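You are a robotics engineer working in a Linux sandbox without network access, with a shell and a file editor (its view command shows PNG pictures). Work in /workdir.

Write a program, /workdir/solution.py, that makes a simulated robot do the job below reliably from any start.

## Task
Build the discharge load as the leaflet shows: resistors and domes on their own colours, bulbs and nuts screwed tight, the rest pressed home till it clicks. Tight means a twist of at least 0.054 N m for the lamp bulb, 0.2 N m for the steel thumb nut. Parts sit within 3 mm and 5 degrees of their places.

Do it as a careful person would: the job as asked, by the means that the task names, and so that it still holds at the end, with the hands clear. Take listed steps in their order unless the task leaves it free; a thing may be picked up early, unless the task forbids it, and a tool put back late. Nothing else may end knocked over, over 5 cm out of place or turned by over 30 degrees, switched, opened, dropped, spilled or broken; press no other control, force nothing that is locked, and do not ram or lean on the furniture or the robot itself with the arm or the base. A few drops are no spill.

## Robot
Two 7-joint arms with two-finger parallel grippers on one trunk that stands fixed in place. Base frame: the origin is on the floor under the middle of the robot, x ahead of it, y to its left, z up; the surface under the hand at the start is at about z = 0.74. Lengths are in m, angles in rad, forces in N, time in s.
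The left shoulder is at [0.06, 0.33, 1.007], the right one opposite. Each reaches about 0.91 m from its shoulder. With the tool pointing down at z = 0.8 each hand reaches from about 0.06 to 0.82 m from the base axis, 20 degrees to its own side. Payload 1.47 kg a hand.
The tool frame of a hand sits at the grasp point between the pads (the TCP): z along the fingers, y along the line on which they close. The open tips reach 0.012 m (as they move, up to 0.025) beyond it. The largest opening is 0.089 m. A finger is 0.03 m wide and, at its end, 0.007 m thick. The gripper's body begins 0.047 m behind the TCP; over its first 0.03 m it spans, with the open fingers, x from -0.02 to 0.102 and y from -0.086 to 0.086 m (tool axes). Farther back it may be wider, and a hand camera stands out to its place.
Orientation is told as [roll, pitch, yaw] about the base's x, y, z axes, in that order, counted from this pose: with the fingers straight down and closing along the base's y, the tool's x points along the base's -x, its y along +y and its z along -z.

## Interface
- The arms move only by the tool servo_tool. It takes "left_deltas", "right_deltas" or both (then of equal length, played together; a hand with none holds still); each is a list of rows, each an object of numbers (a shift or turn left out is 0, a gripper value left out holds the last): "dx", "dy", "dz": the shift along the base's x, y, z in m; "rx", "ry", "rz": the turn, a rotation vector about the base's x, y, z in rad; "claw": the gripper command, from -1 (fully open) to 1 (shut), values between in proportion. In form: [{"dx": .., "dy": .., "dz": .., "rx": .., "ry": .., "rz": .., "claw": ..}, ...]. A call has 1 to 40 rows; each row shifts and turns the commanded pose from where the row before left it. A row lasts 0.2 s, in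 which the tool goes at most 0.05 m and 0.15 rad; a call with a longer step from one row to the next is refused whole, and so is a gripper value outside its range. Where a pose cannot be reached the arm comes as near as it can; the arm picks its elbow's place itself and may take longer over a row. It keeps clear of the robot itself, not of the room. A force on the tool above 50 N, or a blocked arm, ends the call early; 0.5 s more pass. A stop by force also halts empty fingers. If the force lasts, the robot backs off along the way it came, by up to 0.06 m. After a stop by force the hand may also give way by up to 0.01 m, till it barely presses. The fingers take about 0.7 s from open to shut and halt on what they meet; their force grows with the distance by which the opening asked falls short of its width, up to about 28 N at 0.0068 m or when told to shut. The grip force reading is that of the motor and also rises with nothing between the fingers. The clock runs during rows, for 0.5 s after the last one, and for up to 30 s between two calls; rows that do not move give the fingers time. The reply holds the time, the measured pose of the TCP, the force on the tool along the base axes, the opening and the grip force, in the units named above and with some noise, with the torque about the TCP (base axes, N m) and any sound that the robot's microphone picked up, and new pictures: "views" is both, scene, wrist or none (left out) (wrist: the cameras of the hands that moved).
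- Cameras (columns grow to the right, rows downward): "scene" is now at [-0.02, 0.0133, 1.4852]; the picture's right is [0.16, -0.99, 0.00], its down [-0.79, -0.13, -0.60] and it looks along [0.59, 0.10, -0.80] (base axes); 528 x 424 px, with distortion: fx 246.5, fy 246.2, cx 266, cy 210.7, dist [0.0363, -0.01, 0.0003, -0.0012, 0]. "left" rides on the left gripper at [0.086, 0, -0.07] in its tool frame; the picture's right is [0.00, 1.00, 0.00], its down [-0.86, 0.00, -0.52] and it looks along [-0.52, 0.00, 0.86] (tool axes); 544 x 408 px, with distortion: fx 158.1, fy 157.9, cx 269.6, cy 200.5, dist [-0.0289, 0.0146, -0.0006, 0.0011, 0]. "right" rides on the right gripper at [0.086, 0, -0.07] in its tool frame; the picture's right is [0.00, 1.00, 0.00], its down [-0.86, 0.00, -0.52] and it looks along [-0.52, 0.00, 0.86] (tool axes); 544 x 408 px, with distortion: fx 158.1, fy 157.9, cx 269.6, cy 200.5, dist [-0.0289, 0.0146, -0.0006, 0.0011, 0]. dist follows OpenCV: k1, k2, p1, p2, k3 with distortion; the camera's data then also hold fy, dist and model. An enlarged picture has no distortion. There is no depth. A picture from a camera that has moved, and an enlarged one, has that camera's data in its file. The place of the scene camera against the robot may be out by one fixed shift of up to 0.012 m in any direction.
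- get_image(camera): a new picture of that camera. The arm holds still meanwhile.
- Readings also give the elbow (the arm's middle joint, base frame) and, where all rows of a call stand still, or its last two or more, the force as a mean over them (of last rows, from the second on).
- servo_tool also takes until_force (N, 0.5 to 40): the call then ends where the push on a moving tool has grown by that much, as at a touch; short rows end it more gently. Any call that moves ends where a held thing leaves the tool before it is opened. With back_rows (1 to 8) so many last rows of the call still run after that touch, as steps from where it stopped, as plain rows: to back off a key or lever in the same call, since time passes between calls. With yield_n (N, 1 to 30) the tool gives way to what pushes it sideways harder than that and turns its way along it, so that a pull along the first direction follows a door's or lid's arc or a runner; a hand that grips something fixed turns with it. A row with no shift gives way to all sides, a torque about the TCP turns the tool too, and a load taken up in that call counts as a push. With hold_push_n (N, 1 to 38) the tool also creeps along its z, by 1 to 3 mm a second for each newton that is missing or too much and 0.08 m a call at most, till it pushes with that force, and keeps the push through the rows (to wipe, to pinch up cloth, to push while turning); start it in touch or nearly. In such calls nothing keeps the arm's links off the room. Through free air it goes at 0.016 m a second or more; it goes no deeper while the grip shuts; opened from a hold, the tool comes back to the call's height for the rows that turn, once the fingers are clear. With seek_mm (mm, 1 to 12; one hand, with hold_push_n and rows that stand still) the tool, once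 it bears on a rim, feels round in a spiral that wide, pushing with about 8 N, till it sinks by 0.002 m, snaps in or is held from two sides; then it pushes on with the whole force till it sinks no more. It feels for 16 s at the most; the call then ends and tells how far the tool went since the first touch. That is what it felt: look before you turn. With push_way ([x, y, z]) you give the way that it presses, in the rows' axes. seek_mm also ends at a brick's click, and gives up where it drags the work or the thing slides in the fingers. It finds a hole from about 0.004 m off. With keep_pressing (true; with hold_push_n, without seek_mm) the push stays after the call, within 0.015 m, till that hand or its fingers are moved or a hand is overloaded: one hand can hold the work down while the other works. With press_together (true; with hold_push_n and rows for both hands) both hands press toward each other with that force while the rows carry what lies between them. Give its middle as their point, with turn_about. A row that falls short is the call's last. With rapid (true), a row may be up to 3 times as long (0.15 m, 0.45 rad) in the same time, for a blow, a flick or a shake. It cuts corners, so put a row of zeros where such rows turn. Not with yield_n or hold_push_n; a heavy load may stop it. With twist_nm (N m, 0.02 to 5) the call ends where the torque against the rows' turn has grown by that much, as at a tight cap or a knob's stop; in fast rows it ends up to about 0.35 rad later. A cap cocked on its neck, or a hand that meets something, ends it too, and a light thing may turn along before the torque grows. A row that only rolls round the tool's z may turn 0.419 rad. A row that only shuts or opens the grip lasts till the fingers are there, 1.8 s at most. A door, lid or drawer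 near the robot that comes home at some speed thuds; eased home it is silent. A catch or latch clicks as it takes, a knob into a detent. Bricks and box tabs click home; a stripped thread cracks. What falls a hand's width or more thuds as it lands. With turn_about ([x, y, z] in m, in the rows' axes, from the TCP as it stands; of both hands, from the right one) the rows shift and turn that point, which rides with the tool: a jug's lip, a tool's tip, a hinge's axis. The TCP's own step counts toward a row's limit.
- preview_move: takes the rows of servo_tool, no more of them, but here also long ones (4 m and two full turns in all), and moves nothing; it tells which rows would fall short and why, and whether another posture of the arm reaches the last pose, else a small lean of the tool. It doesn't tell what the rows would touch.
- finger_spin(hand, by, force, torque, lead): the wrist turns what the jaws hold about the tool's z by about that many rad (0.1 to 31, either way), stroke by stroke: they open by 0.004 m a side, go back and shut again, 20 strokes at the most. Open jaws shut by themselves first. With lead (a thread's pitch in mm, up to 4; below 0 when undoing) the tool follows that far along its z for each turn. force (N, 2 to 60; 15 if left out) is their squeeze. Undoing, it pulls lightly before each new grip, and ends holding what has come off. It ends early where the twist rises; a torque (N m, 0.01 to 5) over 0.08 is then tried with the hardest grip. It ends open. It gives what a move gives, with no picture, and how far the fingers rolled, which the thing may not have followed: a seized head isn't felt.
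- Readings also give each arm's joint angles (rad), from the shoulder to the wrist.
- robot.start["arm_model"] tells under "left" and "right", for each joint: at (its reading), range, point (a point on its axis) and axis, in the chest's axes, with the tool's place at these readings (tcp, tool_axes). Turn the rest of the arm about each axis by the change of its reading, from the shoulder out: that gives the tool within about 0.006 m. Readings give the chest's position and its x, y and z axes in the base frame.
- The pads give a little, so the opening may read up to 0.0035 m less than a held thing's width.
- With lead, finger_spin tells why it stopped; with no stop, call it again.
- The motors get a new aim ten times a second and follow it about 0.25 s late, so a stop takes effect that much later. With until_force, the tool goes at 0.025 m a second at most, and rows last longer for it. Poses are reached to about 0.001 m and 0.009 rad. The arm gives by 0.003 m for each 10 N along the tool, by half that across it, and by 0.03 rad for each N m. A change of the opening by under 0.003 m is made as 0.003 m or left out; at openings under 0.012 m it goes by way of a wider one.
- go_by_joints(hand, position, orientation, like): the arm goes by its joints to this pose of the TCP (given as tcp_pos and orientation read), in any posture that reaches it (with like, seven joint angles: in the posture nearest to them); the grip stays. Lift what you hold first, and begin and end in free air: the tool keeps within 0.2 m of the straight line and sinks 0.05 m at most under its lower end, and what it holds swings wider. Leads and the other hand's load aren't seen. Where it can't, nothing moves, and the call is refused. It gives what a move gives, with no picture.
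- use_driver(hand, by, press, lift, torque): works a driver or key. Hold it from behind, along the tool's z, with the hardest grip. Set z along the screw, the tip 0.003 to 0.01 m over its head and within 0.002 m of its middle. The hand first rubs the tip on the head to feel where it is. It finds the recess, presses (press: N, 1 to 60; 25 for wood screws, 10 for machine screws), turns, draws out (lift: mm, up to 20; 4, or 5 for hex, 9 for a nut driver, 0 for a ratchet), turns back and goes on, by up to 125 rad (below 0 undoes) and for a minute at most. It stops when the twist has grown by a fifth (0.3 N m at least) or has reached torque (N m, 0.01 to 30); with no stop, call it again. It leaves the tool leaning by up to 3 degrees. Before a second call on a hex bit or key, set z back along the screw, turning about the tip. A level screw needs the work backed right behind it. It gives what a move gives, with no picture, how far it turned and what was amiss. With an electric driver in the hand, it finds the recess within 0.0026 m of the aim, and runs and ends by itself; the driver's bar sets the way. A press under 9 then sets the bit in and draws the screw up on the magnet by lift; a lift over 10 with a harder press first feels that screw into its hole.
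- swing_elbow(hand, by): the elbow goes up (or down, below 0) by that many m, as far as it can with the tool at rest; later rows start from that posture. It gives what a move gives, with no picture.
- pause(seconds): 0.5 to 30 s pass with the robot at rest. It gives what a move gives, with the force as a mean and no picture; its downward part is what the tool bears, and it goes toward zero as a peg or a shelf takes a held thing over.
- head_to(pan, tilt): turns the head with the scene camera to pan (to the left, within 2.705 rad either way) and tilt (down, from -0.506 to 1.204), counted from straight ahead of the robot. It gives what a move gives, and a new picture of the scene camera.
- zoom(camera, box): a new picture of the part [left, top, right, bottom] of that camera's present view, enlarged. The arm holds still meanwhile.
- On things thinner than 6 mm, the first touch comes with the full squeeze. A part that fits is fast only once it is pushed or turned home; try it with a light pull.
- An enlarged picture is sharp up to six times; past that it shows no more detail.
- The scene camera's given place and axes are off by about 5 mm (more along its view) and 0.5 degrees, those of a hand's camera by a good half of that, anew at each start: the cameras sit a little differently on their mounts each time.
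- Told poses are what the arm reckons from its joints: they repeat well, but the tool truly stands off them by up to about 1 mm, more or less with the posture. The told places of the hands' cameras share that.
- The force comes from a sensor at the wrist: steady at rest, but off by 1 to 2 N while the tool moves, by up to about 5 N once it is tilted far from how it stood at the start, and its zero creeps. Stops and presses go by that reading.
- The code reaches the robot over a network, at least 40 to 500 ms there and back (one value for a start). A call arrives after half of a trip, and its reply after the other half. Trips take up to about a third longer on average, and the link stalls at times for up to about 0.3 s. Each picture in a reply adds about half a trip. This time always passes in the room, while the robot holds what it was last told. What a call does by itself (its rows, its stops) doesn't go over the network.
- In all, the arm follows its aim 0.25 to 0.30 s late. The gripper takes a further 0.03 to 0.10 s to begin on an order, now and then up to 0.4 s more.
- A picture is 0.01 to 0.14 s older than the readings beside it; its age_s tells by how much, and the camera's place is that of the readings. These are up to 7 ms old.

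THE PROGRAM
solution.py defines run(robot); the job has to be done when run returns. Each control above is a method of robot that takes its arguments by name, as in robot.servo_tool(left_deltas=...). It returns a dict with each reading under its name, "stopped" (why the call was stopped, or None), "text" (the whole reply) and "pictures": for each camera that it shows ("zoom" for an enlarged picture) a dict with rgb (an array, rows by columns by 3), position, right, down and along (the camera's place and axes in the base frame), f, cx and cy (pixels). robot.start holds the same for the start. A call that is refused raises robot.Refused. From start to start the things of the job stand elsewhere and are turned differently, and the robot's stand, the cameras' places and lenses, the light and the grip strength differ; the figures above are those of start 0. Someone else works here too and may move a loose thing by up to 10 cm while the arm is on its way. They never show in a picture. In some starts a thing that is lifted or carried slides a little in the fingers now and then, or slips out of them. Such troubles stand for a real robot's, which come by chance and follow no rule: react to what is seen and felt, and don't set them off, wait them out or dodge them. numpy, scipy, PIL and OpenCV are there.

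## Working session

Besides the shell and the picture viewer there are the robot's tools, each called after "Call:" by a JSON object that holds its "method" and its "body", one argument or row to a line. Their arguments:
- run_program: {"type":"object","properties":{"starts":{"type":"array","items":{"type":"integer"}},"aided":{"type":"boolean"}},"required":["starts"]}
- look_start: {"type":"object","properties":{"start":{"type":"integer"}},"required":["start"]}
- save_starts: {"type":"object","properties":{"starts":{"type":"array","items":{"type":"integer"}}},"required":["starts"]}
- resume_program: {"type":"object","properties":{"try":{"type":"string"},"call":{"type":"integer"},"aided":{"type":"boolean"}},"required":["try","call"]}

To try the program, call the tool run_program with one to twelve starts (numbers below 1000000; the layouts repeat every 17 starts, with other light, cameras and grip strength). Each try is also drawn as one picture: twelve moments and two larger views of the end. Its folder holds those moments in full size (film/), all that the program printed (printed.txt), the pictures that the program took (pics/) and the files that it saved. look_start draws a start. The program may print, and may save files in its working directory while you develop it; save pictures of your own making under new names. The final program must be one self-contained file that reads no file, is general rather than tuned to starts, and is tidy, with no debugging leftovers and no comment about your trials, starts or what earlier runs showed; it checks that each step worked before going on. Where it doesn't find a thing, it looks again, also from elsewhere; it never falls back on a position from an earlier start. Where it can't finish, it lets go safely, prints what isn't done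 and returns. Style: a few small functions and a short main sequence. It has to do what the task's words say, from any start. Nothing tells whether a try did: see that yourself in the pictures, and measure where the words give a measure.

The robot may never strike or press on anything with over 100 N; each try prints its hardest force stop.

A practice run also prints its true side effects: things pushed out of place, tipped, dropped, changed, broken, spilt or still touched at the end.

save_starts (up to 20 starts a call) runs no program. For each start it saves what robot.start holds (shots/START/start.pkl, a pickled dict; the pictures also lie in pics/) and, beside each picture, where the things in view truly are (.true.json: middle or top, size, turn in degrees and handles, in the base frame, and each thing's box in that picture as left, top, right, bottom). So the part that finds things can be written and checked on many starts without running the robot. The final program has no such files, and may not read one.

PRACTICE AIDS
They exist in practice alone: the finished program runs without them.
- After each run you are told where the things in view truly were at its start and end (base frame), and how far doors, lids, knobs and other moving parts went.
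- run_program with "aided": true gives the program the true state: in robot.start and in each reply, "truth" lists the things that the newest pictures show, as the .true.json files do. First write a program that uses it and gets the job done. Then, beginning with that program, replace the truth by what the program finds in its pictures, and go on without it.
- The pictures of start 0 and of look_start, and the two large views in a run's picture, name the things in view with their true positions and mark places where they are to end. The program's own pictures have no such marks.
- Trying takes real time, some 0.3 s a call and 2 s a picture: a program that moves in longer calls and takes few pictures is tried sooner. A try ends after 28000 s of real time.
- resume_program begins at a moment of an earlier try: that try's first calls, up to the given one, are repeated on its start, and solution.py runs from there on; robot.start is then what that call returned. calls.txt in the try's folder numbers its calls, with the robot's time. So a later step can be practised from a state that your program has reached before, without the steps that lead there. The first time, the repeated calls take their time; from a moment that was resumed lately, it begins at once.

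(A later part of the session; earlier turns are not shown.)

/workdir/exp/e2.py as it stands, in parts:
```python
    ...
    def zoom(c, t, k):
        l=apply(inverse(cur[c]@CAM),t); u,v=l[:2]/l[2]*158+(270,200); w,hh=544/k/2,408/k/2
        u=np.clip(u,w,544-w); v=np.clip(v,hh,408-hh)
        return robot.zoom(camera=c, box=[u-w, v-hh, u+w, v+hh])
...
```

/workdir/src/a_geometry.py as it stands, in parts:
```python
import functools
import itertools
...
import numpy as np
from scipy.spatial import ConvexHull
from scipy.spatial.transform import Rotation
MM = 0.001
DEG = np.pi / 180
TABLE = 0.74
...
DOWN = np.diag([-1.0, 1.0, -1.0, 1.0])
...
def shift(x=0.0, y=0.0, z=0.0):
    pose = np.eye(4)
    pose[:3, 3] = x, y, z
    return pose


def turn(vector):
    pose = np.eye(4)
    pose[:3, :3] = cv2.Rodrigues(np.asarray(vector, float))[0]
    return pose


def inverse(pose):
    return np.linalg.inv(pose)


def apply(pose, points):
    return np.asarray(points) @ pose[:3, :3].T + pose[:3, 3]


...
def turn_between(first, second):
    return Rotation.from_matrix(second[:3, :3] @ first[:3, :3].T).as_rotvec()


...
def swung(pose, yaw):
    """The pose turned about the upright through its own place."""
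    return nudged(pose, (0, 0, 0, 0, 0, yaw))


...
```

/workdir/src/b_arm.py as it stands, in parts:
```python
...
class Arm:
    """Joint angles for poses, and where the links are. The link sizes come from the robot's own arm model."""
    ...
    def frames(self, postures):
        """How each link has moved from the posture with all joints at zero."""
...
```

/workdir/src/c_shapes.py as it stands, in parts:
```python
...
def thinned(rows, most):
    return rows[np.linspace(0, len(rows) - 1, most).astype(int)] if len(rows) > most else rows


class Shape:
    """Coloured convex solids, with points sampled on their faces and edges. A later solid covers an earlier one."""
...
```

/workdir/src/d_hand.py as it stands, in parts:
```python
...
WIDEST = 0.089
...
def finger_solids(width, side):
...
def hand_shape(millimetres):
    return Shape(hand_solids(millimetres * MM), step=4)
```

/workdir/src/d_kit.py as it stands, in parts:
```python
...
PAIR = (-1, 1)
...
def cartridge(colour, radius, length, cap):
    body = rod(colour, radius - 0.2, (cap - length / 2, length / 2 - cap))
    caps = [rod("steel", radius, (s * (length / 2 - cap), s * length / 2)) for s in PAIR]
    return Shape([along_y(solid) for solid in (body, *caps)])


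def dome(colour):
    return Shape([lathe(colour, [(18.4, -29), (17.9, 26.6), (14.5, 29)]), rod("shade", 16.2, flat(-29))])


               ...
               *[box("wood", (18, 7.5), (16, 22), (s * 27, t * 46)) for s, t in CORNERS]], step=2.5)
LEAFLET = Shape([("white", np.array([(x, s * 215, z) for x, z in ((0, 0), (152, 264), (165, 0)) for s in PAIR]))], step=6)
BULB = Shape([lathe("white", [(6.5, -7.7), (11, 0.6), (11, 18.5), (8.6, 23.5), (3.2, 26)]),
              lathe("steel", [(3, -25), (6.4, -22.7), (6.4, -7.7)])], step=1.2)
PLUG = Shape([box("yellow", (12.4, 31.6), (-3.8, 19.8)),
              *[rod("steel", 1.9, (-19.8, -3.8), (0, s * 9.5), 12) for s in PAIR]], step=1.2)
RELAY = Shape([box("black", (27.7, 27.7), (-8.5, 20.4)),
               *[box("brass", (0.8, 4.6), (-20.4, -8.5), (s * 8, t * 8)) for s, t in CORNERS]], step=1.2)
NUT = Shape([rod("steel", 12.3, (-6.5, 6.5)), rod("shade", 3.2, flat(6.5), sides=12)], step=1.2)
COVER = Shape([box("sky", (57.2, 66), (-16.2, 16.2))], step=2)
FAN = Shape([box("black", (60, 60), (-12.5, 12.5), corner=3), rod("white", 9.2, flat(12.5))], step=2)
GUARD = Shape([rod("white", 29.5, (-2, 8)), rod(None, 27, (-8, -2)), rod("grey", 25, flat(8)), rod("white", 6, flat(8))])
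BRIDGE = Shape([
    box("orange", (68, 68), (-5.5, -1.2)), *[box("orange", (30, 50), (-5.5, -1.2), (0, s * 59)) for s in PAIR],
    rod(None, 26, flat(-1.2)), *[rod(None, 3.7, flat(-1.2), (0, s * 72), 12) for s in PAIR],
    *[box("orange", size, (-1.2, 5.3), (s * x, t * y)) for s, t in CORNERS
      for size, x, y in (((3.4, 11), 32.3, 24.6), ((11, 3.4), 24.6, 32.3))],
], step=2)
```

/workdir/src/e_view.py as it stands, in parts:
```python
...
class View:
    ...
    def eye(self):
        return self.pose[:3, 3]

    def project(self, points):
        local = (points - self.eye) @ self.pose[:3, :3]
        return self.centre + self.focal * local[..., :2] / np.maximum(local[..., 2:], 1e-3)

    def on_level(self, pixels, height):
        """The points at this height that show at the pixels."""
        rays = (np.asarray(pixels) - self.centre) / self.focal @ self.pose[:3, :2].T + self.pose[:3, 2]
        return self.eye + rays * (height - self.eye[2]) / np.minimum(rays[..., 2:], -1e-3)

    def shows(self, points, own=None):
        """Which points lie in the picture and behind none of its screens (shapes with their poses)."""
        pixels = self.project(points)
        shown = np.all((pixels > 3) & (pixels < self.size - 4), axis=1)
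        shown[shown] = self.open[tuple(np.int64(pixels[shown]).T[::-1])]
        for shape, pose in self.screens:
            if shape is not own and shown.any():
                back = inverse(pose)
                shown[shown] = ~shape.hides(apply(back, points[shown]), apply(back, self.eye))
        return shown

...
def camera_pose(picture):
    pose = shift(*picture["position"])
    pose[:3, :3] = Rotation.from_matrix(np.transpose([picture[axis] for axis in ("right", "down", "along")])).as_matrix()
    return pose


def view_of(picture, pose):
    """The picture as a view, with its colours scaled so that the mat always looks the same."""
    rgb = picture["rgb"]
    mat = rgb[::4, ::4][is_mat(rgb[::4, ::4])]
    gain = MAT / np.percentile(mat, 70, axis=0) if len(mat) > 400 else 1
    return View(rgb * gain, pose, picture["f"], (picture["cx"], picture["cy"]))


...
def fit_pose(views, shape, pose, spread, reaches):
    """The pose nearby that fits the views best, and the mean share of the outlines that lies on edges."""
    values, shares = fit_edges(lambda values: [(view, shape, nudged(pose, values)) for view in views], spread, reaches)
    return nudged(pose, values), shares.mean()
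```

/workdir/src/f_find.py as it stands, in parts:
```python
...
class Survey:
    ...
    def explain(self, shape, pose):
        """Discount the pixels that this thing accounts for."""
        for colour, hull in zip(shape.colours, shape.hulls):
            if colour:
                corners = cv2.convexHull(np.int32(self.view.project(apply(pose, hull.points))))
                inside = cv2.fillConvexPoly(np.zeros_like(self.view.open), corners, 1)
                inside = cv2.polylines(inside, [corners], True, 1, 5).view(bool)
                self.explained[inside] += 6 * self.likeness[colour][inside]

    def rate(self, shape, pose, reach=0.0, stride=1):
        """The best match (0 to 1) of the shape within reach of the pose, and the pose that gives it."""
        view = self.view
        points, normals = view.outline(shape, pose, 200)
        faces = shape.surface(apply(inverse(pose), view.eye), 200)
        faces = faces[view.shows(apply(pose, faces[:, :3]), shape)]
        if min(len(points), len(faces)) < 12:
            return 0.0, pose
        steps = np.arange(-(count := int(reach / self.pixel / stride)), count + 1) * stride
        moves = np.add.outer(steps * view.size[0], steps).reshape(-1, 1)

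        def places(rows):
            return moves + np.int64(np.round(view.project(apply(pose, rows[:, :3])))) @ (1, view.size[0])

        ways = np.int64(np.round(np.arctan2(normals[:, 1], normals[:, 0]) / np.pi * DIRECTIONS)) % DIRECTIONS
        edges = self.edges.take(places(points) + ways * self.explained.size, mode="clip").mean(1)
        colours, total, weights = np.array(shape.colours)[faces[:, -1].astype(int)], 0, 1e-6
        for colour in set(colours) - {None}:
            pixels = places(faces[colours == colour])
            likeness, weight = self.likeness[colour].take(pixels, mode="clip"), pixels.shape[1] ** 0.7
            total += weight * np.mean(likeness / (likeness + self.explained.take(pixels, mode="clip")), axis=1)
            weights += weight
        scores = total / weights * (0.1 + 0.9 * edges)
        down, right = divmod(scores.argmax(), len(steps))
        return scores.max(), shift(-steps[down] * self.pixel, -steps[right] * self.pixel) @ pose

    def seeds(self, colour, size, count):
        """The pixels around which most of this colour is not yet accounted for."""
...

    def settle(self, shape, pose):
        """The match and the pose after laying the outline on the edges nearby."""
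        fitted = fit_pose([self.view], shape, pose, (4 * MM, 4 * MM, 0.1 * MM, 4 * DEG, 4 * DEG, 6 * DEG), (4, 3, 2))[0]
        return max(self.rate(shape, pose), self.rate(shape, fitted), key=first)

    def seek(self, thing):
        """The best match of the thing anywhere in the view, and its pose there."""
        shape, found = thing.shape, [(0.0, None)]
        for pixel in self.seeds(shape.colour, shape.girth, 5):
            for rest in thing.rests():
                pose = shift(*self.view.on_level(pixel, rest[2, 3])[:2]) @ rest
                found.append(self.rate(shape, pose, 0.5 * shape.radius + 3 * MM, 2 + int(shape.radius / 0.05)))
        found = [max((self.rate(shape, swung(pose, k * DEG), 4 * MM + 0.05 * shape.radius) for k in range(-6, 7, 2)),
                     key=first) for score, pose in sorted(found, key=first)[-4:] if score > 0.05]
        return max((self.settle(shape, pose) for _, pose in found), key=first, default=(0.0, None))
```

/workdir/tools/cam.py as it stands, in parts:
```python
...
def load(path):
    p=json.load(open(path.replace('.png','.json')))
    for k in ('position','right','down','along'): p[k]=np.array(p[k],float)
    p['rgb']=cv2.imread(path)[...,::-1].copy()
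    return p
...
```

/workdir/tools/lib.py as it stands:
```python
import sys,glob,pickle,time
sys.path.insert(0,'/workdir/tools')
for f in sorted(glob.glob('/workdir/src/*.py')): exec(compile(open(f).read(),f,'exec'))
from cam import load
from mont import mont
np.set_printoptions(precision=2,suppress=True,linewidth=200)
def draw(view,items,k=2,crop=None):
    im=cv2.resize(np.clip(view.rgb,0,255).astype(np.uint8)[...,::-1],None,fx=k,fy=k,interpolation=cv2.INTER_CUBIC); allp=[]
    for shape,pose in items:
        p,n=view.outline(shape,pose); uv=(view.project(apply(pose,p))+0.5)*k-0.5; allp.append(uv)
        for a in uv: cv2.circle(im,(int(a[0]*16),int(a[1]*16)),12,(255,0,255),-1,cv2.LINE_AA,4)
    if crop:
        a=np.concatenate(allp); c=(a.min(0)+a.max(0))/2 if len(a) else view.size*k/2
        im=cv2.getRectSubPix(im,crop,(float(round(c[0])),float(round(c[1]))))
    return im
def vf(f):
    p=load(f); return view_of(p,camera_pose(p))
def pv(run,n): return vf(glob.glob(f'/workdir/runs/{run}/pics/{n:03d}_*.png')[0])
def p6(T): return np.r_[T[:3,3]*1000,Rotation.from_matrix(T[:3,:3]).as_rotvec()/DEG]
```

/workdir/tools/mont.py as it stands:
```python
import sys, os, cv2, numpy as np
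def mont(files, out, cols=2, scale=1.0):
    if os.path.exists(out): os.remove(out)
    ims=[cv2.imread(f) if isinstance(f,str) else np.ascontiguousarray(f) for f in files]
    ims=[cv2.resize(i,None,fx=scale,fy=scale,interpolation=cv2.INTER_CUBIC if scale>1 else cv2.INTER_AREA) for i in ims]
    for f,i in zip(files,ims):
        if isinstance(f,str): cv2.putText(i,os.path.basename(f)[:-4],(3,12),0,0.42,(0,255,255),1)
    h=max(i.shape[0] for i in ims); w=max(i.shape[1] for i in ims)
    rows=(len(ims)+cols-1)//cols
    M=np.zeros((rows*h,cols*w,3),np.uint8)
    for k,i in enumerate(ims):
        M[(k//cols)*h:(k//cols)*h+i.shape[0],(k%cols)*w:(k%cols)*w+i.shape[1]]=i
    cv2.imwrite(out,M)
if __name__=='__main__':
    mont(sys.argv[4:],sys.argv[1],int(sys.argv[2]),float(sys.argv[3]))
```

```bash
cd /workdir; export OMP_NUM_THREADS=1; (python tmp/det.py 0 1 2 4 5 6 7 8 & python tmp/det.py 9 11 12 13 14 15 16; wait) | sort -n
```

```text
0 1.8s 5s board:0.74 rack:0.81 rack:0.82 bridg:0.75(!!31) stand:0.27 cover:0.86 fan:0.68 guard:0.91 dome:0.87 dome:0.84 resis:0.63 resis:0.69 resis:0.70 relay:0.44 plug:0.80 plug:0.80 bulb:0.83 bulb:0.76 fuse:0.70 fuse:0.65 nut:0.68 nut:0.66
1 1.6s 5s board:0.77 rack:0.74 rack:0.83 bridg:0.76 stand:0.28 cover:0.82 fan:0.78 guard:0.90 dome:0.81 dome:0.82 resis:0.58 resis:0.66 resis:0.67 relay:0.73 plug:0.80 plug:0.63 bulb:0.72 bulb:0.67 fuse:0.65 fuse:0.53 nut:0.65 nut:0.42
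2 1.5s 5s board:0.78 rack:0.78 rack:0.80 bridg:0.76 stand:0.30 cover:0.83 fan:0.77 guard:0.90 dome:0.88 dome:0.80 resis:0.55 resis:0.68 resis:0.69 relay:0.70 plug:0.73 plug:0.61 bulb:0.72 bulb:0.56(!!236) fuse:0.69 fuse:0.26(!!82) nut:0.29 nut:0.18(!!496)
4 1.5s 6s board:0.80 rack:0.81 rack:0.76 bridg:0.76 stand:0.27 cover:0.87 fan:0.74 guard:0.90 dome:0.83 dome:0.91 resis:0.63 resis:0.66 resis:0.68 relay:0.62 plug:0.80 plug:0.79 bulb:0.79 bulb:0.62 fuse:0.71 fuse:0.58 nut:0.64 nut:0.62
5 1.5s 5s board:0.77 rack:0.78 rack:0.80 bridg:0.76 stand:0.25 cover:0.80 fan:0.62 guard:0.90 dome:0.90 dome:0.87 resis:0.60 resis:0.59 resis:0.71 relay:0.65 plug:0.76 plug:0.67 bulb:0.80 bulb:0.77(!!584) fuse:0.64 fuse:0.60 nut:0.62 nut:0.50(!!263)
6 1.4s 5s board:0.78 rack:0.79 rack:0.81 bridg:0.77 stand:0.29 cover:0.79 fan:0.72 guard:0.90 dome:0.80 dome:0.87 resis:0.61 resis:0.62 resis:0.70 relay:0.74 plug:0.84 plug:0.75 bulb:0.85 bulb:0.74 fuse:0.65 fuse:0.64 nut:0.64 nut:0.63
7 1.3s 5s board:0.78 rack:0.80 rack:0.82 bridg:0.76(!!33) stand:0.29 cover:0.83 fan:0.63 guard:0.91 dome:0.90 dome:0.89 resis:0.58 resis:0.65 resis:0.69 relay:0.70 plug:0.84 plug:0.75 bulb:0.77 bulb:0.74 fuse:0.68 fuse:0.45 nut:0.66 nut:0.66
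8 1.7s 6s board:0.74 rack:0.80 rack:0.68 bridg:0.73(!!35) stand:0.26 cover:0.85 fan:0.70 guard:0.91 dome:0.88 dome:0.80 resis:0.64 resis:0.68 resis:0.59 relay:0.65 plug:0.80(!!29) plug:0.79 bulb:0.81 bulb:0.75 fuse:0.67 fuse:0.66 nut:0.69 nut:0.64
9 1.4s 5s board:0.63 rack:0.78 rack:0.77 bridg:0.70(!!50) stand:0.27 cover:0.88 fan:0.72(!!29) guard:0.91(!!37) dome:0.94 dome:0.86 resis:0.56 resis:0.65 resis:0.69 relay:0.77 plug:0.82(!!30) plug:0.80 bulb:0.77 bulb:0.69(!!29) fuse:0.60 fuse:0.54(!!29) nut:0.65 nut:0.62(!!31)
11 1.3s 5s board:0.75 rack:0.78 rack:0.81 bridg:0.75 stand:0.25 cover:0.81 fan:0.70 guard:0.88 dome:0.78 dome:0.83 resis:0.59 resis:0.70 resis:0.71 relay:0.60 plug:0.79 plug:0.77 bulb:0.83 bulb:0.73 fuse:0.60 fuse:0.60 nut:0.65 nut:0.61
12 1.2s 5s board:0.70 rack:0.77 rack:0.79 bridg:0.70(!!42) stand:0.27 cover:0.85 fan:0.83 guard:0.89 dome:0.90(!!30) dome:0.88 resis:0.63 resis:0.71 resis:0.67 relay:0.72 plug:0.80 plug:0.58 bulb:0.87 bulb:0.84 fuse:0.71 fuse:0.69 nut:0.67 nut:0.64
13 1.2s 5s board:0.78 rack:0.75 rack:0.82 bridg:0.76 stand:0.26 cover:0.82 fan:0.70 guard:0.86 dome:0.92 dome:0.86 resis:0.56 resis:0.65 resis:0.64 relay:0.36 plug:0.76 plug:0.73 bulb:0.85 bulb:0.82 fuse:0.65 fuse:0.51 nut:0.73 nut:0.63
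14 1.0s 5s board:0.79 rack:0.78 rack:0.81 bridg:0.74(!!41) stand:0.25 cover:0.82 fan:0.79 guard:0.91 dome:0.83 dome:0.92 resis:0.61 resis:0.70 resis:0.68 relay:0.66 plug:0.79 plug:0.75 bulb:0.71 bulb:0.65 fuse:0.70 fuse:0.67 nut:0.64 nut:0.64
15 1.1s 5s board:0.81 rack:0.78 rack:0.74 bridg:0.74 stand:0.28 cover:0.83 fan:0.71 guard:0.88 dome:0.92 dome:0.84 resis:0.59 resis:0.65 resis:0.58 relay:0.70 plug:0.78 plug:0.73 bulb:0.75 bulb:0.65 fuse:0.63 fuse:0.56 nut:0.66 nut:0.64
16 1.0s 4s board:0.75 rack:0.82 rack:0.77 bridg:0.75 stand:0.30 cover:0.87 fan:0.65 guard:0.90 dome:0.86 dome:0.85 resis:0.79 resis:0.66 resis:0.69 relay:0.62 plug:0.75 plug:0.43 bulb:0.79 bulb:0.78 fuse:0.67 fuse:0.65 nut:0.70 nut:0.61
```

```bash
cd /workdir; python - <<'E'
import sys; sys.path.insert(0,'tools')
from mont import *
mont([cv2.imread(f'tmp/det{i}.png')[60:760,150:1450] for i in (2,5,13,16)],'tmp/a.png',2,0.75)
E
```

```text
(no output)
```

View /workdir/tmp/a.png

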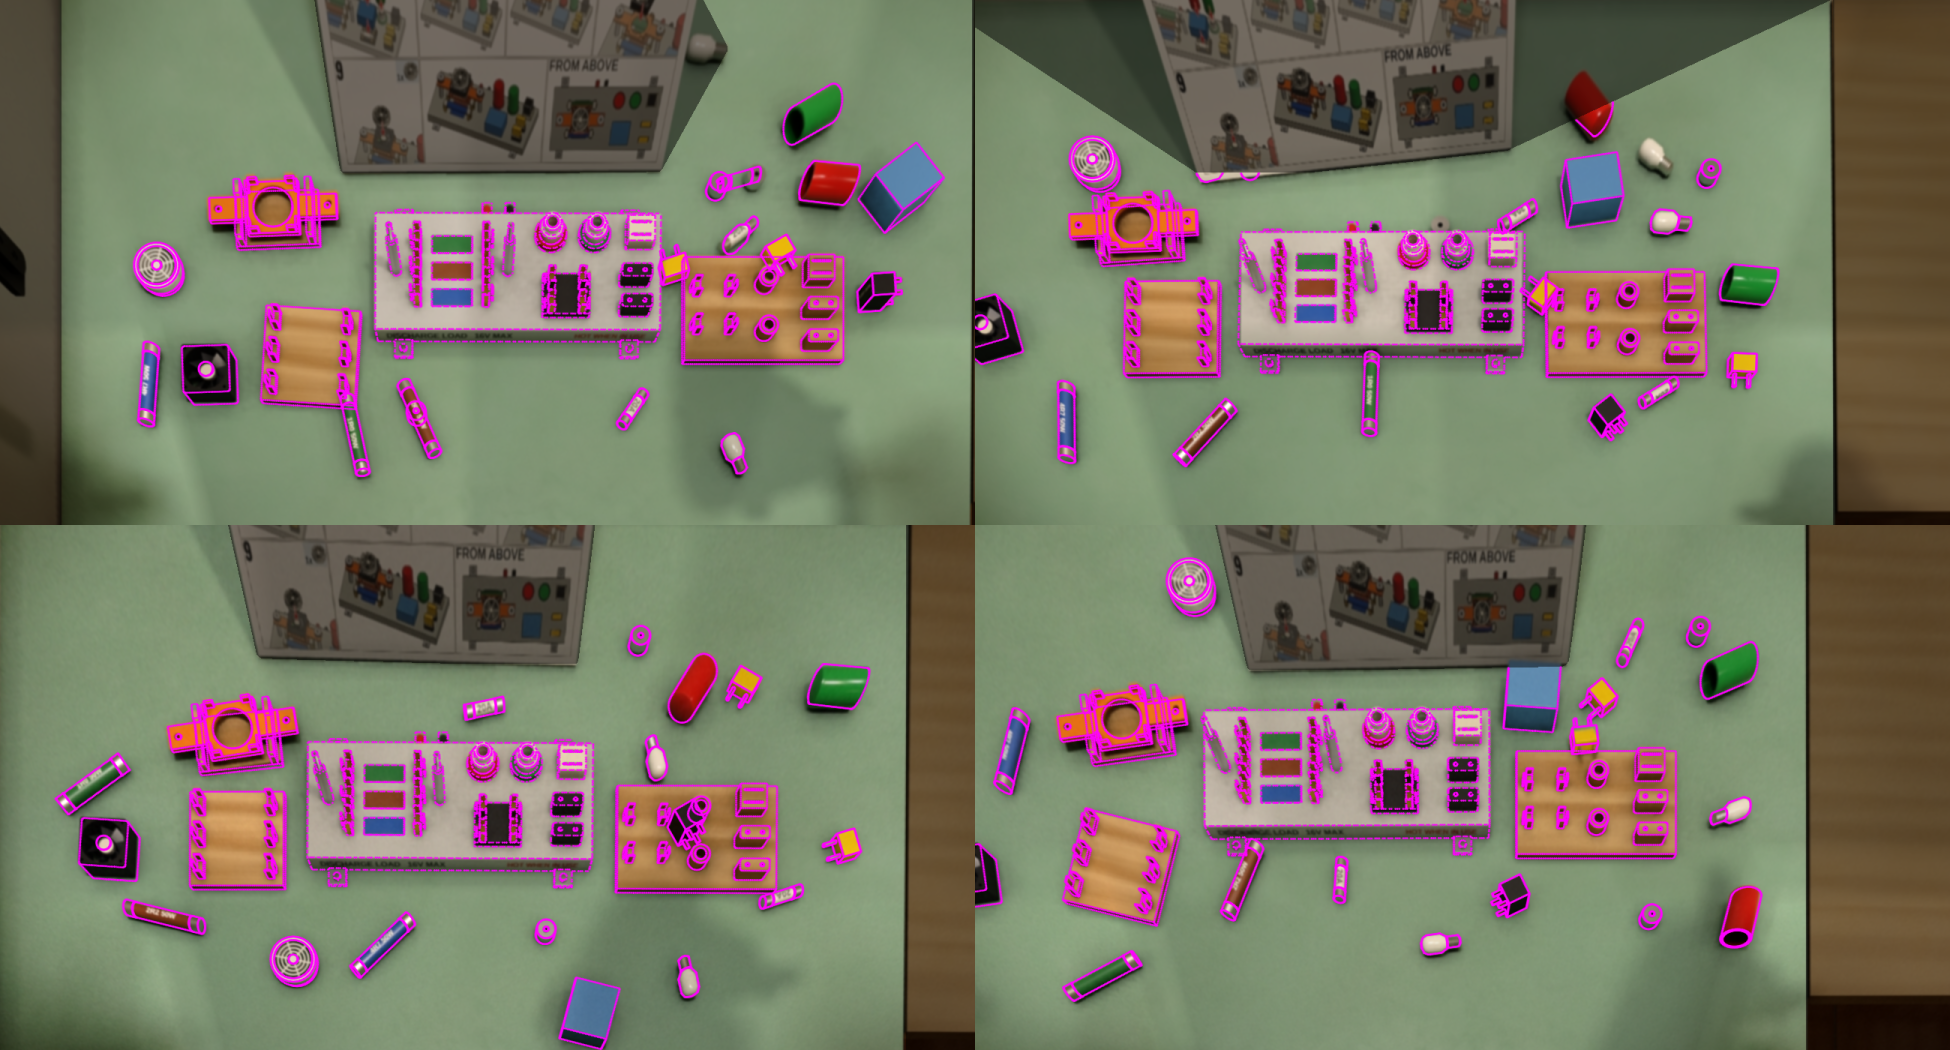

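```bash
cd /workdir; python - <<'E'
s=open('src/d_kit.py').read()
old=s[s.index('LEAFLET ='):s.index('BULB =')]
s=s.replace(old,'''LEAFLET = Shape([("white", np.array([(x, s * 215, z) for x, z in ((-29, -50), (123, 214), (136, -50)) for s in PAIR]))],
                step=6)
FUSE = cartridge("white", 7.15, 51, 11)
''')
open('src/d_kit.py','w').write(s)
s=open('src/f_find.py').read()
s=s.replace('(0.1 + 0.9 * edges)','(0.1 + 0.9 * edges ** 2)')
old=s[s.index('    def settle'):]
s=s.replace(old,'''    def settle(self, shape, pose):
        """The best match close to a rough pose, and the pose that gives it."""
        reach = 5 * MM + 0.06 * shape.radius
        pose = max((self.rate(shape, swung(pose, k * DEG), reach, 2) for k in (0, -2, 2, -4, 4, -6, 6)), key=first)[1]
        tilt = 0.002 / shape.radius
        fitted = fit_pose([self.view], shape, pose, (4 * MM, 4 * MM, 0, tilt, tilt, 6 * DEG), (4, 3, 2, 1))[0]
        return max(self.rate(shape, pose, MM), self.rate(shape, fitted), key=first)

    def seek(self, thing):
        """The best matches of the thing anywhere in the view, each with its pose."""
        shape, found = thing.shape, []
        for pixel in self.seeds(shape.colour, shape.girth, 6):
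            rough = [self.rate(shape, shift(*self.view.on_level(pixel, rest[2, 3])[:2]) @ rest,
                               0.5 * shape.radius + 3 * MM, 2 + int(shape.radius / self.pixel / 50))
                     for rest in thing.rests()]
            found += [self.settle(shape, pose) for score, pose in sorted(rough, key=first)[-2:] if score > 0.08]
        return found
''')
open('src/f_find.py','w').write(s)
E
cat > src/d_things.py <<'E'


# ---------------------------------------------------------------- the things on the table

UPRIGHT, UPSIDE_DOWN = np.eye(4), turn(Y * np.pi)
ON_FACE, ON_SIDE = turn(Y * np.pi / 2), turn(X * np.pi / 2)
ROUND = 24


class Thing:
    """A thing with its pose (None while it is lost). It looks the same `fold` times in a turn about its axis."""

    def __init__(self, name, shape, fold=1, ways=(UPRIGHT,), axis=Z):
        self.name, self.shape, self.fold, self.ways, self.axis = name, shape, fold, ways, axis
        self.pose, self.fixed = None, False

    def resting(self, way):
        return shift(z=TABLE - apply(way, self.shape.corners)[:, 2].min()) @ way

    def rests(self, step=10):
        """The different poses in which it may lie on the table, over the origin."""
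        for way in self.ways:
            period = 180 if self.axis is Y else 360 / self.fold if abs(way[2, 2]) > 0.9 else 360
            yield from (swung(self.resting(way), yaw * DEG) for yaw in np.arange(0, period, step))

    def alike(self, pose):
        """All the poses that cannot be told from this one; a round thing on its side gets one with a level axis."""
        if self.fold == ROUND and abs(pose[2, :3] @ self.axis) < 0.8:
            up, side = pose[2, :3], np.cross(self.axis, X)
            pose = pose @ turn(self.axis * np.arctan2(up @ side, up @ X))
        poses = [pose @ turn(self.axis * 2 * np.pi * k / self.fold) for k in range(self.fold)]
        return poses + [pose @ turn(Z * np.pi) for pose in poses if self.axis is Y]


class Part(Thing):
    """A thing to be fitted: its seat on the board (mm), where it can be pinched, and its thread if it has one."""

    def __init__(self, name, seat, pinches, *looks, thread=None):
        super().__init__(name, *looks)
        self.seat, self.pinches, self.thread = shift(*np.multiply(seat, MM)), pinches, thread


Pinch = collections.namedtuple("Pinch", "frame width patch")
Thread = collections.namedtuple("Thread", "pitch torque")


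def pinch(axis, width, size, height=0):
    """Jaws closing along an axis of a part, on two patches of this size around this height (mm)."""
    frame = shift(z=height * MM) @ turn(np.cross(Y, axis) * np.pi / 2)
    patch = [(u * size[0], 0, v * size[1]) for u in np.linspace(-0.5, 0.5, 15) for v in np.linspace(-0.5, 0.5, 15)]
    return Pinch(frame, width * MM, np.unique(patch, axis=0) * MM)


def leaflet_steps():
    """The parts, grouped into the leaflet's steps."""
    resistors = [Part(f"{colour} resistor", (x, 85.1, 39), [pinch(X, 17.8, (76, 0))],
                      cartridge(colour, 9, 100, 12.3), ROUND, [UPRIGHT], Y)
                 for colour, x in (("green", 34), ("brown", 0), ("blue", -34))]
    bulbs = [Part("bulb", (44, y, 53), [pinch(Y, 22, (0, 17), 9.5)], BULB, ROUND, [ON_FACE], thread=Thread(2.8, 0.075))
             for y in (-42, -98)]
    fuses = [Part("fuse", (x, -62, 40.2), [pinch(X, 14.1, (48, 0)), pinch(Y, 51, (9, 9))], FUSE, ROUND, [UPRIGHT], Y)
             for x in (-19, -49)]
    relay = Part("relay", (44, -156, 43.5), [pinch(axis, 27.7, (26, 27), 6) for axis in (X, Y)], RELAY, 2, [ON_FACE, ON_SIDE])
    plugs = [Part("link plug", (x, -150, 43.2), [pinch(Y, 31.6, (11, 22), 8), pinch(X, 12.4, (30, 22), 8)],
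                  PLUG, 2, [ON_FACE]) for x in (-12, -50)]
    domes = [Part(f"{colour} dome", (44, y, 57), [pinch(Y, 36.3, (0, 50))], dome(colour), ROUND, [UPRIGHT, ON_FACE])
             for colour, y in (("red", -42), ("green", -98))]
    cover = Part("fuse cover", (-34, -62, 38.3), [pinch(X, 57.2, (62, 30)), pinch(Y, 66, (54, 30))], COVER, 2)
    bridge = Part("fan bridge", (0, 85.1, 72.5), [pinch(X, 68, (60, 4), -3.4)], BRIDGE, 2)
    nuts = [Part("thumb nut", (0, y, 77.5), [pinch(Y, 24.6, (0, 12))], NUT, ROUND, thread=Thread(1.0, 0.3))
            for y in (13, 157.2)]
    fan = Part("fan", (0, 85.1, 83.5), [pinch(Y, 60, (52, 24))], FAN, 4)
    guard = Part("fan guard", (0, 85.1, 98), [pinch(Y, 59, (0, 9), 3)], GUARD, ROUND)
    return [resistors, bulbs + fuses, [relay, *plugs], [*domes, cover], [bridge], nuts, [fan], [guard]]
E
sed -i 's/^import functools/import collections\nimport functools/; s/^from scipy.spatial import ConvexHull/from scipy.optimize import least_squares\nfrom scipy.spatial import ConvexHull/' src/a_geometry.py
cat > src/g_terrain.py <<'E'


# ---------------------------------------------------------------- what stands in the way

class Terrain:
    """The heights of the things on the table and of the wall beside it, on a grid of 1 mm."""

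    LOW, CELLS = np.array([-0.1, -0.85]), np.array([1250, 1750])

    def __init__(self, things, wall):
        self.heights, self.widened = np.full(self.CELLS, TABLE, np.float32), {}
        self.heights[:, self.cells(np.array([0, wall]))[1]:] = 3
        for thing in things:
            for hull in thing.shape.hulls:
                self.add(apply(thing.pose, hull.points), np.unique(hull.equations.round(7), axis=0) @ inverse(thing.pose))

    def cells(self, points):
        return np.clip(np.int64((points[..., :2] - self.LOW) / MM + 0.5), 0, self.CELLS - 1)

    def add(self, corners, planes):
        area = tuple(map(slice, self.cells(corners.min(0)), self.cells(corners.max(0)) + 1))
        inside = 0.5 * MM - (np.moveaxis(np.mgrid[area], 0, 2) * MM + self.LOW) @ planes[:, :2].T - planes[:, 3]
        upward = planes[:, 2] > -1e-6
        top = (inside[..., upward] / (planes[upward, 2] + 2e-6)).min(2)
        bottom = (inside[..., ~upward] / planes[~upward, 2]).max(2)
        self.heights[area] = np.maximum(self.heights[area], np.where(top > bottom, top, 0))

    def under(self, points, margin):
        """The greatest height within this many mm of each point."""
        if margin not in self.widened:
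            brush = cv2.getStructuringElement(cv2.MORPH_ELLIPSE if margin < 9 else cv2.MORPH_RECT, [2 * margin + 1] * 2)
            self.widened[margin] = cv2.dilate(self.heights, brush)
        return self.widened[margin].take(self.cells(points) @ (self.CELLS[1], 1))

    def clearance(self, points, margin):
        return points[..., 2] - self.under(points, margin)
E
cat > src/h_hand.py <<'E'


# ---------------------------------------------------------------- one arm with its hand and camera

class Trouble(Exception):
    """A step did not go as it should."""


# Balls that cover the arm: the link that each rides on, and its place from the shoulder with all joints at zero.
LINKS = [2, 2, 2, 3, 3, 4, 4, 5, 5]
BALLS = np.array([(0, 0, 0.17), (0.0525, 0.065, 0.293), (0.0525, -0.065, 0.293), (0.12, 0, 0.21), (0.13, 0, 0.12),
                  (0.13, 0, 0.03), (0.13, 0, -0.05), (0.206, 0, -0.04), (0.206, 0, -0.1)])
BALL = 0.075


class Hand:
    def __init__(self, robot, name):
        self.robot, self.name = robot, name
        self.arm = Arm(robot.start["arm_model"][name], np.array(robot.start["chest position"]))
        self.note(robot.start)
        self.mount = inverse(self.pose) @ camera_pose(robot.start["pictures"][name])
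        self.correction = np.eye(4)
        self.load = self.hold = None

    def note(self, reply):
        position, orientation, self.posture, self.force, self.torque, self.width = (
            np.array(reply[f"{self.name}_{key}"], float)
            for key in ("tcp_pos", "orientation", "joint angles", "ft_force", "torque", "width"))
        self.pose = shift(*position) @ turn(Rotation.from_euler("xyz", orientation).as_rotvec()) @ DOWN
        return reply

    def rest(self):
        return self.note(self.robot.pause(seconds=0.5))

    def play(self, rows, **options):
        return self.note(self.robot.servo_tool(**{f"{self.name}_deltas": rows}, **options))

    def glide(self, goal, step=0.02, **options):
        """Go straight to a pose."""
        move, swing = goal[:3, 3] - self.pose[:3, 3], turn_between(self.pose, goal)
        count = min(int(max(np.linalg.norm(move) / step, np.linalg.norm(swing) / 0.1)) + 1, 40)
        return self.play([dict(zip(("dx", "dy", "dz", "rx", "ry", "rz"), (np.r_[move, swing] / count).tolist()))] * count,
                         **options)

    def grip(self, width):
        return self.play([{"claw": float(np.clip(1 - 2 * width / WIDEST, -1, 1))}])

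    def swing(self, posture):
        """Go to a posture by the joints, in stretches short enough to keep to the straight way between them."""
        count = int(np.abs(posture - self.posture)[:6].max() / 0.9) + 1
        for stop in np.linspace(self.posture, posture, count + 1)[1:]:
            pose = self.arm.frames([stop])[0, 6] @ self.arm.tool
            reply = self.note(self.robot.go_by_joints(
                hand=self.name, position=pose[:3, 3].tolist(), like=stop.tolist(),
                orientation=Rotation.from_matrix((pose @ DOWN)[:3, :3]).as_euler("xyz").tolist()))
            if reply["stopped"]:
                raise Trouble(reply["stopped"])

    def balls(self, frames):
        return np.einsum("pbij,bj->pbi", frames[:, LINKS, :3, :3], BALLS + self.arm.shoulder) + frames[:, LINKS, :3, 3]

    def skin(self):
        """Points on the hand and on its load, in the tool's frame."""
        points = thinned(hand_shape(round(self.width / MM)).edges[:, :3], 400)
        return np.vstack([points, apply(self.hold, thinned(self.load.shape.edges[:, :3], 150))]) if self.load else points

    def look(self, point, radius):
        """An enlarged view of a point's surroundings, with the hand itself blanked out."""
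        self.rest()
        wide, local = self.robot.start["pictures"][self.name], apply(inverse(self.pose @ self.mount), point)
        size, depth = np.array(wide["rgb"].shape[1::-1]), max(local[2], 0.02)
        half = size / 2 * np.clip(2 * radius / depth * wide["f"] / size[1], 1 / 6, 0.9)
        middle = np.clip((wide["cx"], wide["cy"]) + wide["f"] * local[:2] / depth, half + 1, size - half - 1)
        picture = self.robot.zoom(camera=self.name, box=np.r_[middle - half, middle + half].tolist())["pictures"]["zoom"]
        view = view_of(picture, camera_pose(picture) @ self.correction)
        for side in PAIR:
            for _, corners in finger_solids(self.width, side):
                view.blank(apply(self.pose, corners * MM), int(view.focal * 0.035))
        return view
E
python - <<'E'
s=open('/workdir/src/e_view.py').read()
s=s.replace('''    def shows(self''','''    def covered(self, corners, border):
        """The pixels that a convex solid covers, with a border of this width."""
        polygon = cv2.convexHull(np.int32(self.project(corners)))
        inside = cv2.fillConvexPoly(np.zeros_like(self.open), polygon, 1)
        return cv2.polylines(inside, [polygon], True, 1, border).view(bool)

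    def blank(self, corners, border):
        self.open[self.covered(corners, border)] = 0

    def shows(self''')
open('/workdir/src/e_view.py','w').write(s)
s=open('/workdir/src/f_find.py').read()
old=s[s.index('                corners = cv2.convexHull'):s.index('                self.explained[inside]')]
s=s.replace(old,'                inside = self.view.covered(apply(pose, hull.points), 5)\n')
open('/workdir/src/f_find.py','w').write(s)
E
cat > tmp/t.py <<'E'
exec(open('/workdir/tools/lib.py').read())
s=pickle.load(open('/workdir/shots/0/start.pkl','rb'))
class R: start=s
h=Hand(R,'left'); a=h.arm
np.set_printoptions(precision=4)
print(a.points-a.shoulder, a.axes, a.tool, a.limits, a.tool[:3,3]-a.shoulder)
print(h.balls(a.frames([h.posture])), s['left_elbow'], p6(h.mount))
print(len(hand_shape(30).edges),len(hand_shape(30).faces))
E
python tmp/t.py
```

```text
[[ 0.      0.      0.    ]
 [ 0.      0.      0.    ]
 [-0.      0.      0.293 ]
 [ 0.0525 -0.      0.293 ]
 [-0.0251  0.      0.6355]
 [-0.0251  0.      0.6355]
 [-0.1011 -0.0001  0.7325]] [[ 0.  0. -1.]
 [ 0.  1. -0.]
 [ 0. -0. -1.]
 [-0.  1. -0.]
 [ 0.  0. -1.]
 [-0.  1.  0.]
 [ 0.  0. -1.]] [[-1.      0.0001 -0.0002 -0.041 ]
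 [-0.0001 -1.     -0.0001  0.33  ]
 [-0.0002 -0.0001  1.      1.8893]
 [ 0.      0.      0.      1.    ]] [[-3.0543  3.0543]
 [-2.0246  2.0595]
 [-3.0543  3.0543]
 [-0.0524  3.1591]
 [-3.0543  3.0543]
 [-1.6581  3.1067]
 [-3.0543  3.0543]] [-0.1011 -0.0001  0.8823]
[[[ 0.0346  0.4361  1.1375]
  [ 0.0961  0.537   1.2278]
  [ 0.0201  0.4484  1.2849]
  [ 1.018  -1.1364  0.0063]
  [ 0.9474 -1.08    0.0001]
  [ 0.9609 -0.9349  0.1292]
  [ 0.901  -0.8819  0.1317]
  [-0.0095 -0.0755 -0.6153]
  [-0.0095 -0.0755 -0.5553]]

 [[ 0.0346  0.4361  1.1375]
  [ 0.0961  0.537   1.2278]
  [ 0.0201  0.4484  1.2849]
  [ 1.018  -1.1364  0.0063]
  [ 0.9474 -1.08    0.0001]
  [ 0.9609 -0.9349  0.1292]
  [ 0.901  -0.8819  0.1317]
  [-0.0095 -0.0755 -0.6153]
  [-0.0095 -0.0755 -0.5553]]

 [[ 0.0346  0.4361  1.1375]
  [ 0.0961  0.537   1.2278]
  [ 0.0201  0.4484  1.2849]
  [ 1.018  -1.1364  0.0063]
  [ 0.9474 -1.08    0.0001]
  [ 0.9609 -0.9349  0.1292]
  [ 0.901  -0.8819  0.1317]
  [-0.0095 -0.0755 -0.6153]
  [-0.0095 -0.0755 -0.5553]]

 [[-1.0085  2.0992  2.3296]
  [-0.947   2.2001  2.4199]
  [-1.023   2.1114  2.4771]
  [-0.0251  0.5266  1.1984]
  [-0.0957  0.5831  1.1923]
  [-0.0822  0.7282  1.3213]
  [-0.1421  0.7811  1.3238]
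  [-1.0526  1.5876  0.5768]
  [-1.0526  1.5876  0.6368]]

 [[-1.0085  2.0992  2.3296]
  [-0.947   2.2001  2.4199]
  [-1.023   2.1114  2.4771]
  [-0.0251  0.5266  1.1984]
  [-0.0957  0.5831  1.1923]
  [-0.0822  0.7282  1.3213]
  [-0.1421  0.7811  1.3238]
  [-1.0526  1.5876  0.5768]
  [-1.0526  1.5876  0.6368]]

 [[-1.0444  2.0653  2.1875]
  [-0.9829  2.1662  2.2778]
  [-1.0589  2.0776  2.335 ]
  [-0.061   0.4928  1.0563]
  [-0.1316  0.5493  1.0502]
  [-0.1181  0.6943  1.1793]
  [-0.178   0.7473  1.1818]
  [-1.0885  1.5538  0.4348]
  [-1.0885  1.5537  0.4948]]

 [[-1.0444  2.0653  2.1875]
  [-0.9829  2.1662  2.2778]
  [-1.0589  2.0776  2.335 ]
  [-0.061   0.4928  1.0563]
  [-0.1316  0.5493  1.0502]
  [-0.1181  0.6943  1.1793]
  [-0.178   0.7473  1.1818]
  [-1.0885  1.5538  0.4348]
  [-1.0885  1.5537  0.4948]]

 [[ 0.209   0.9542  3.7433]
  [ 0.2705  1.0551  3.8336]
  [ 0.1945  0.9664  3.8908]
  [ 1.1923 -0.6184  2.6122]
  [ 1.1218 -0.5619  2.606 ]
  [ 1.1353 -0.4168  2.7351]
  [ 1.0754 -0.3639  2.7376]
  [ 0.1649  0.4426  1.9906]
  [ 0.1648  0.4426  2.0506]]

 [[ 0.209   0.9542  3.7433]
  [ 0.2705  1.0551  3.8336]
  [ 0.1945  0.9664  3.8908]
  [ 1.1923 -0.6184  2.6122]
  [ 1.1218 -0.5619  2.606 ]
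  [ 1.1353 -0.4168  2.7351]
  [ 1.0754 -0.3639  2.7376]
  [ 0.1649  0.4426  1.9906]
  [ 0.1648  0.4426  2.0506]]] [0.0581, 0.4928, 1.256] [ 85.4      0.5    -70.     -24.3638 -24.4168  87.5973]
1327 2339
```

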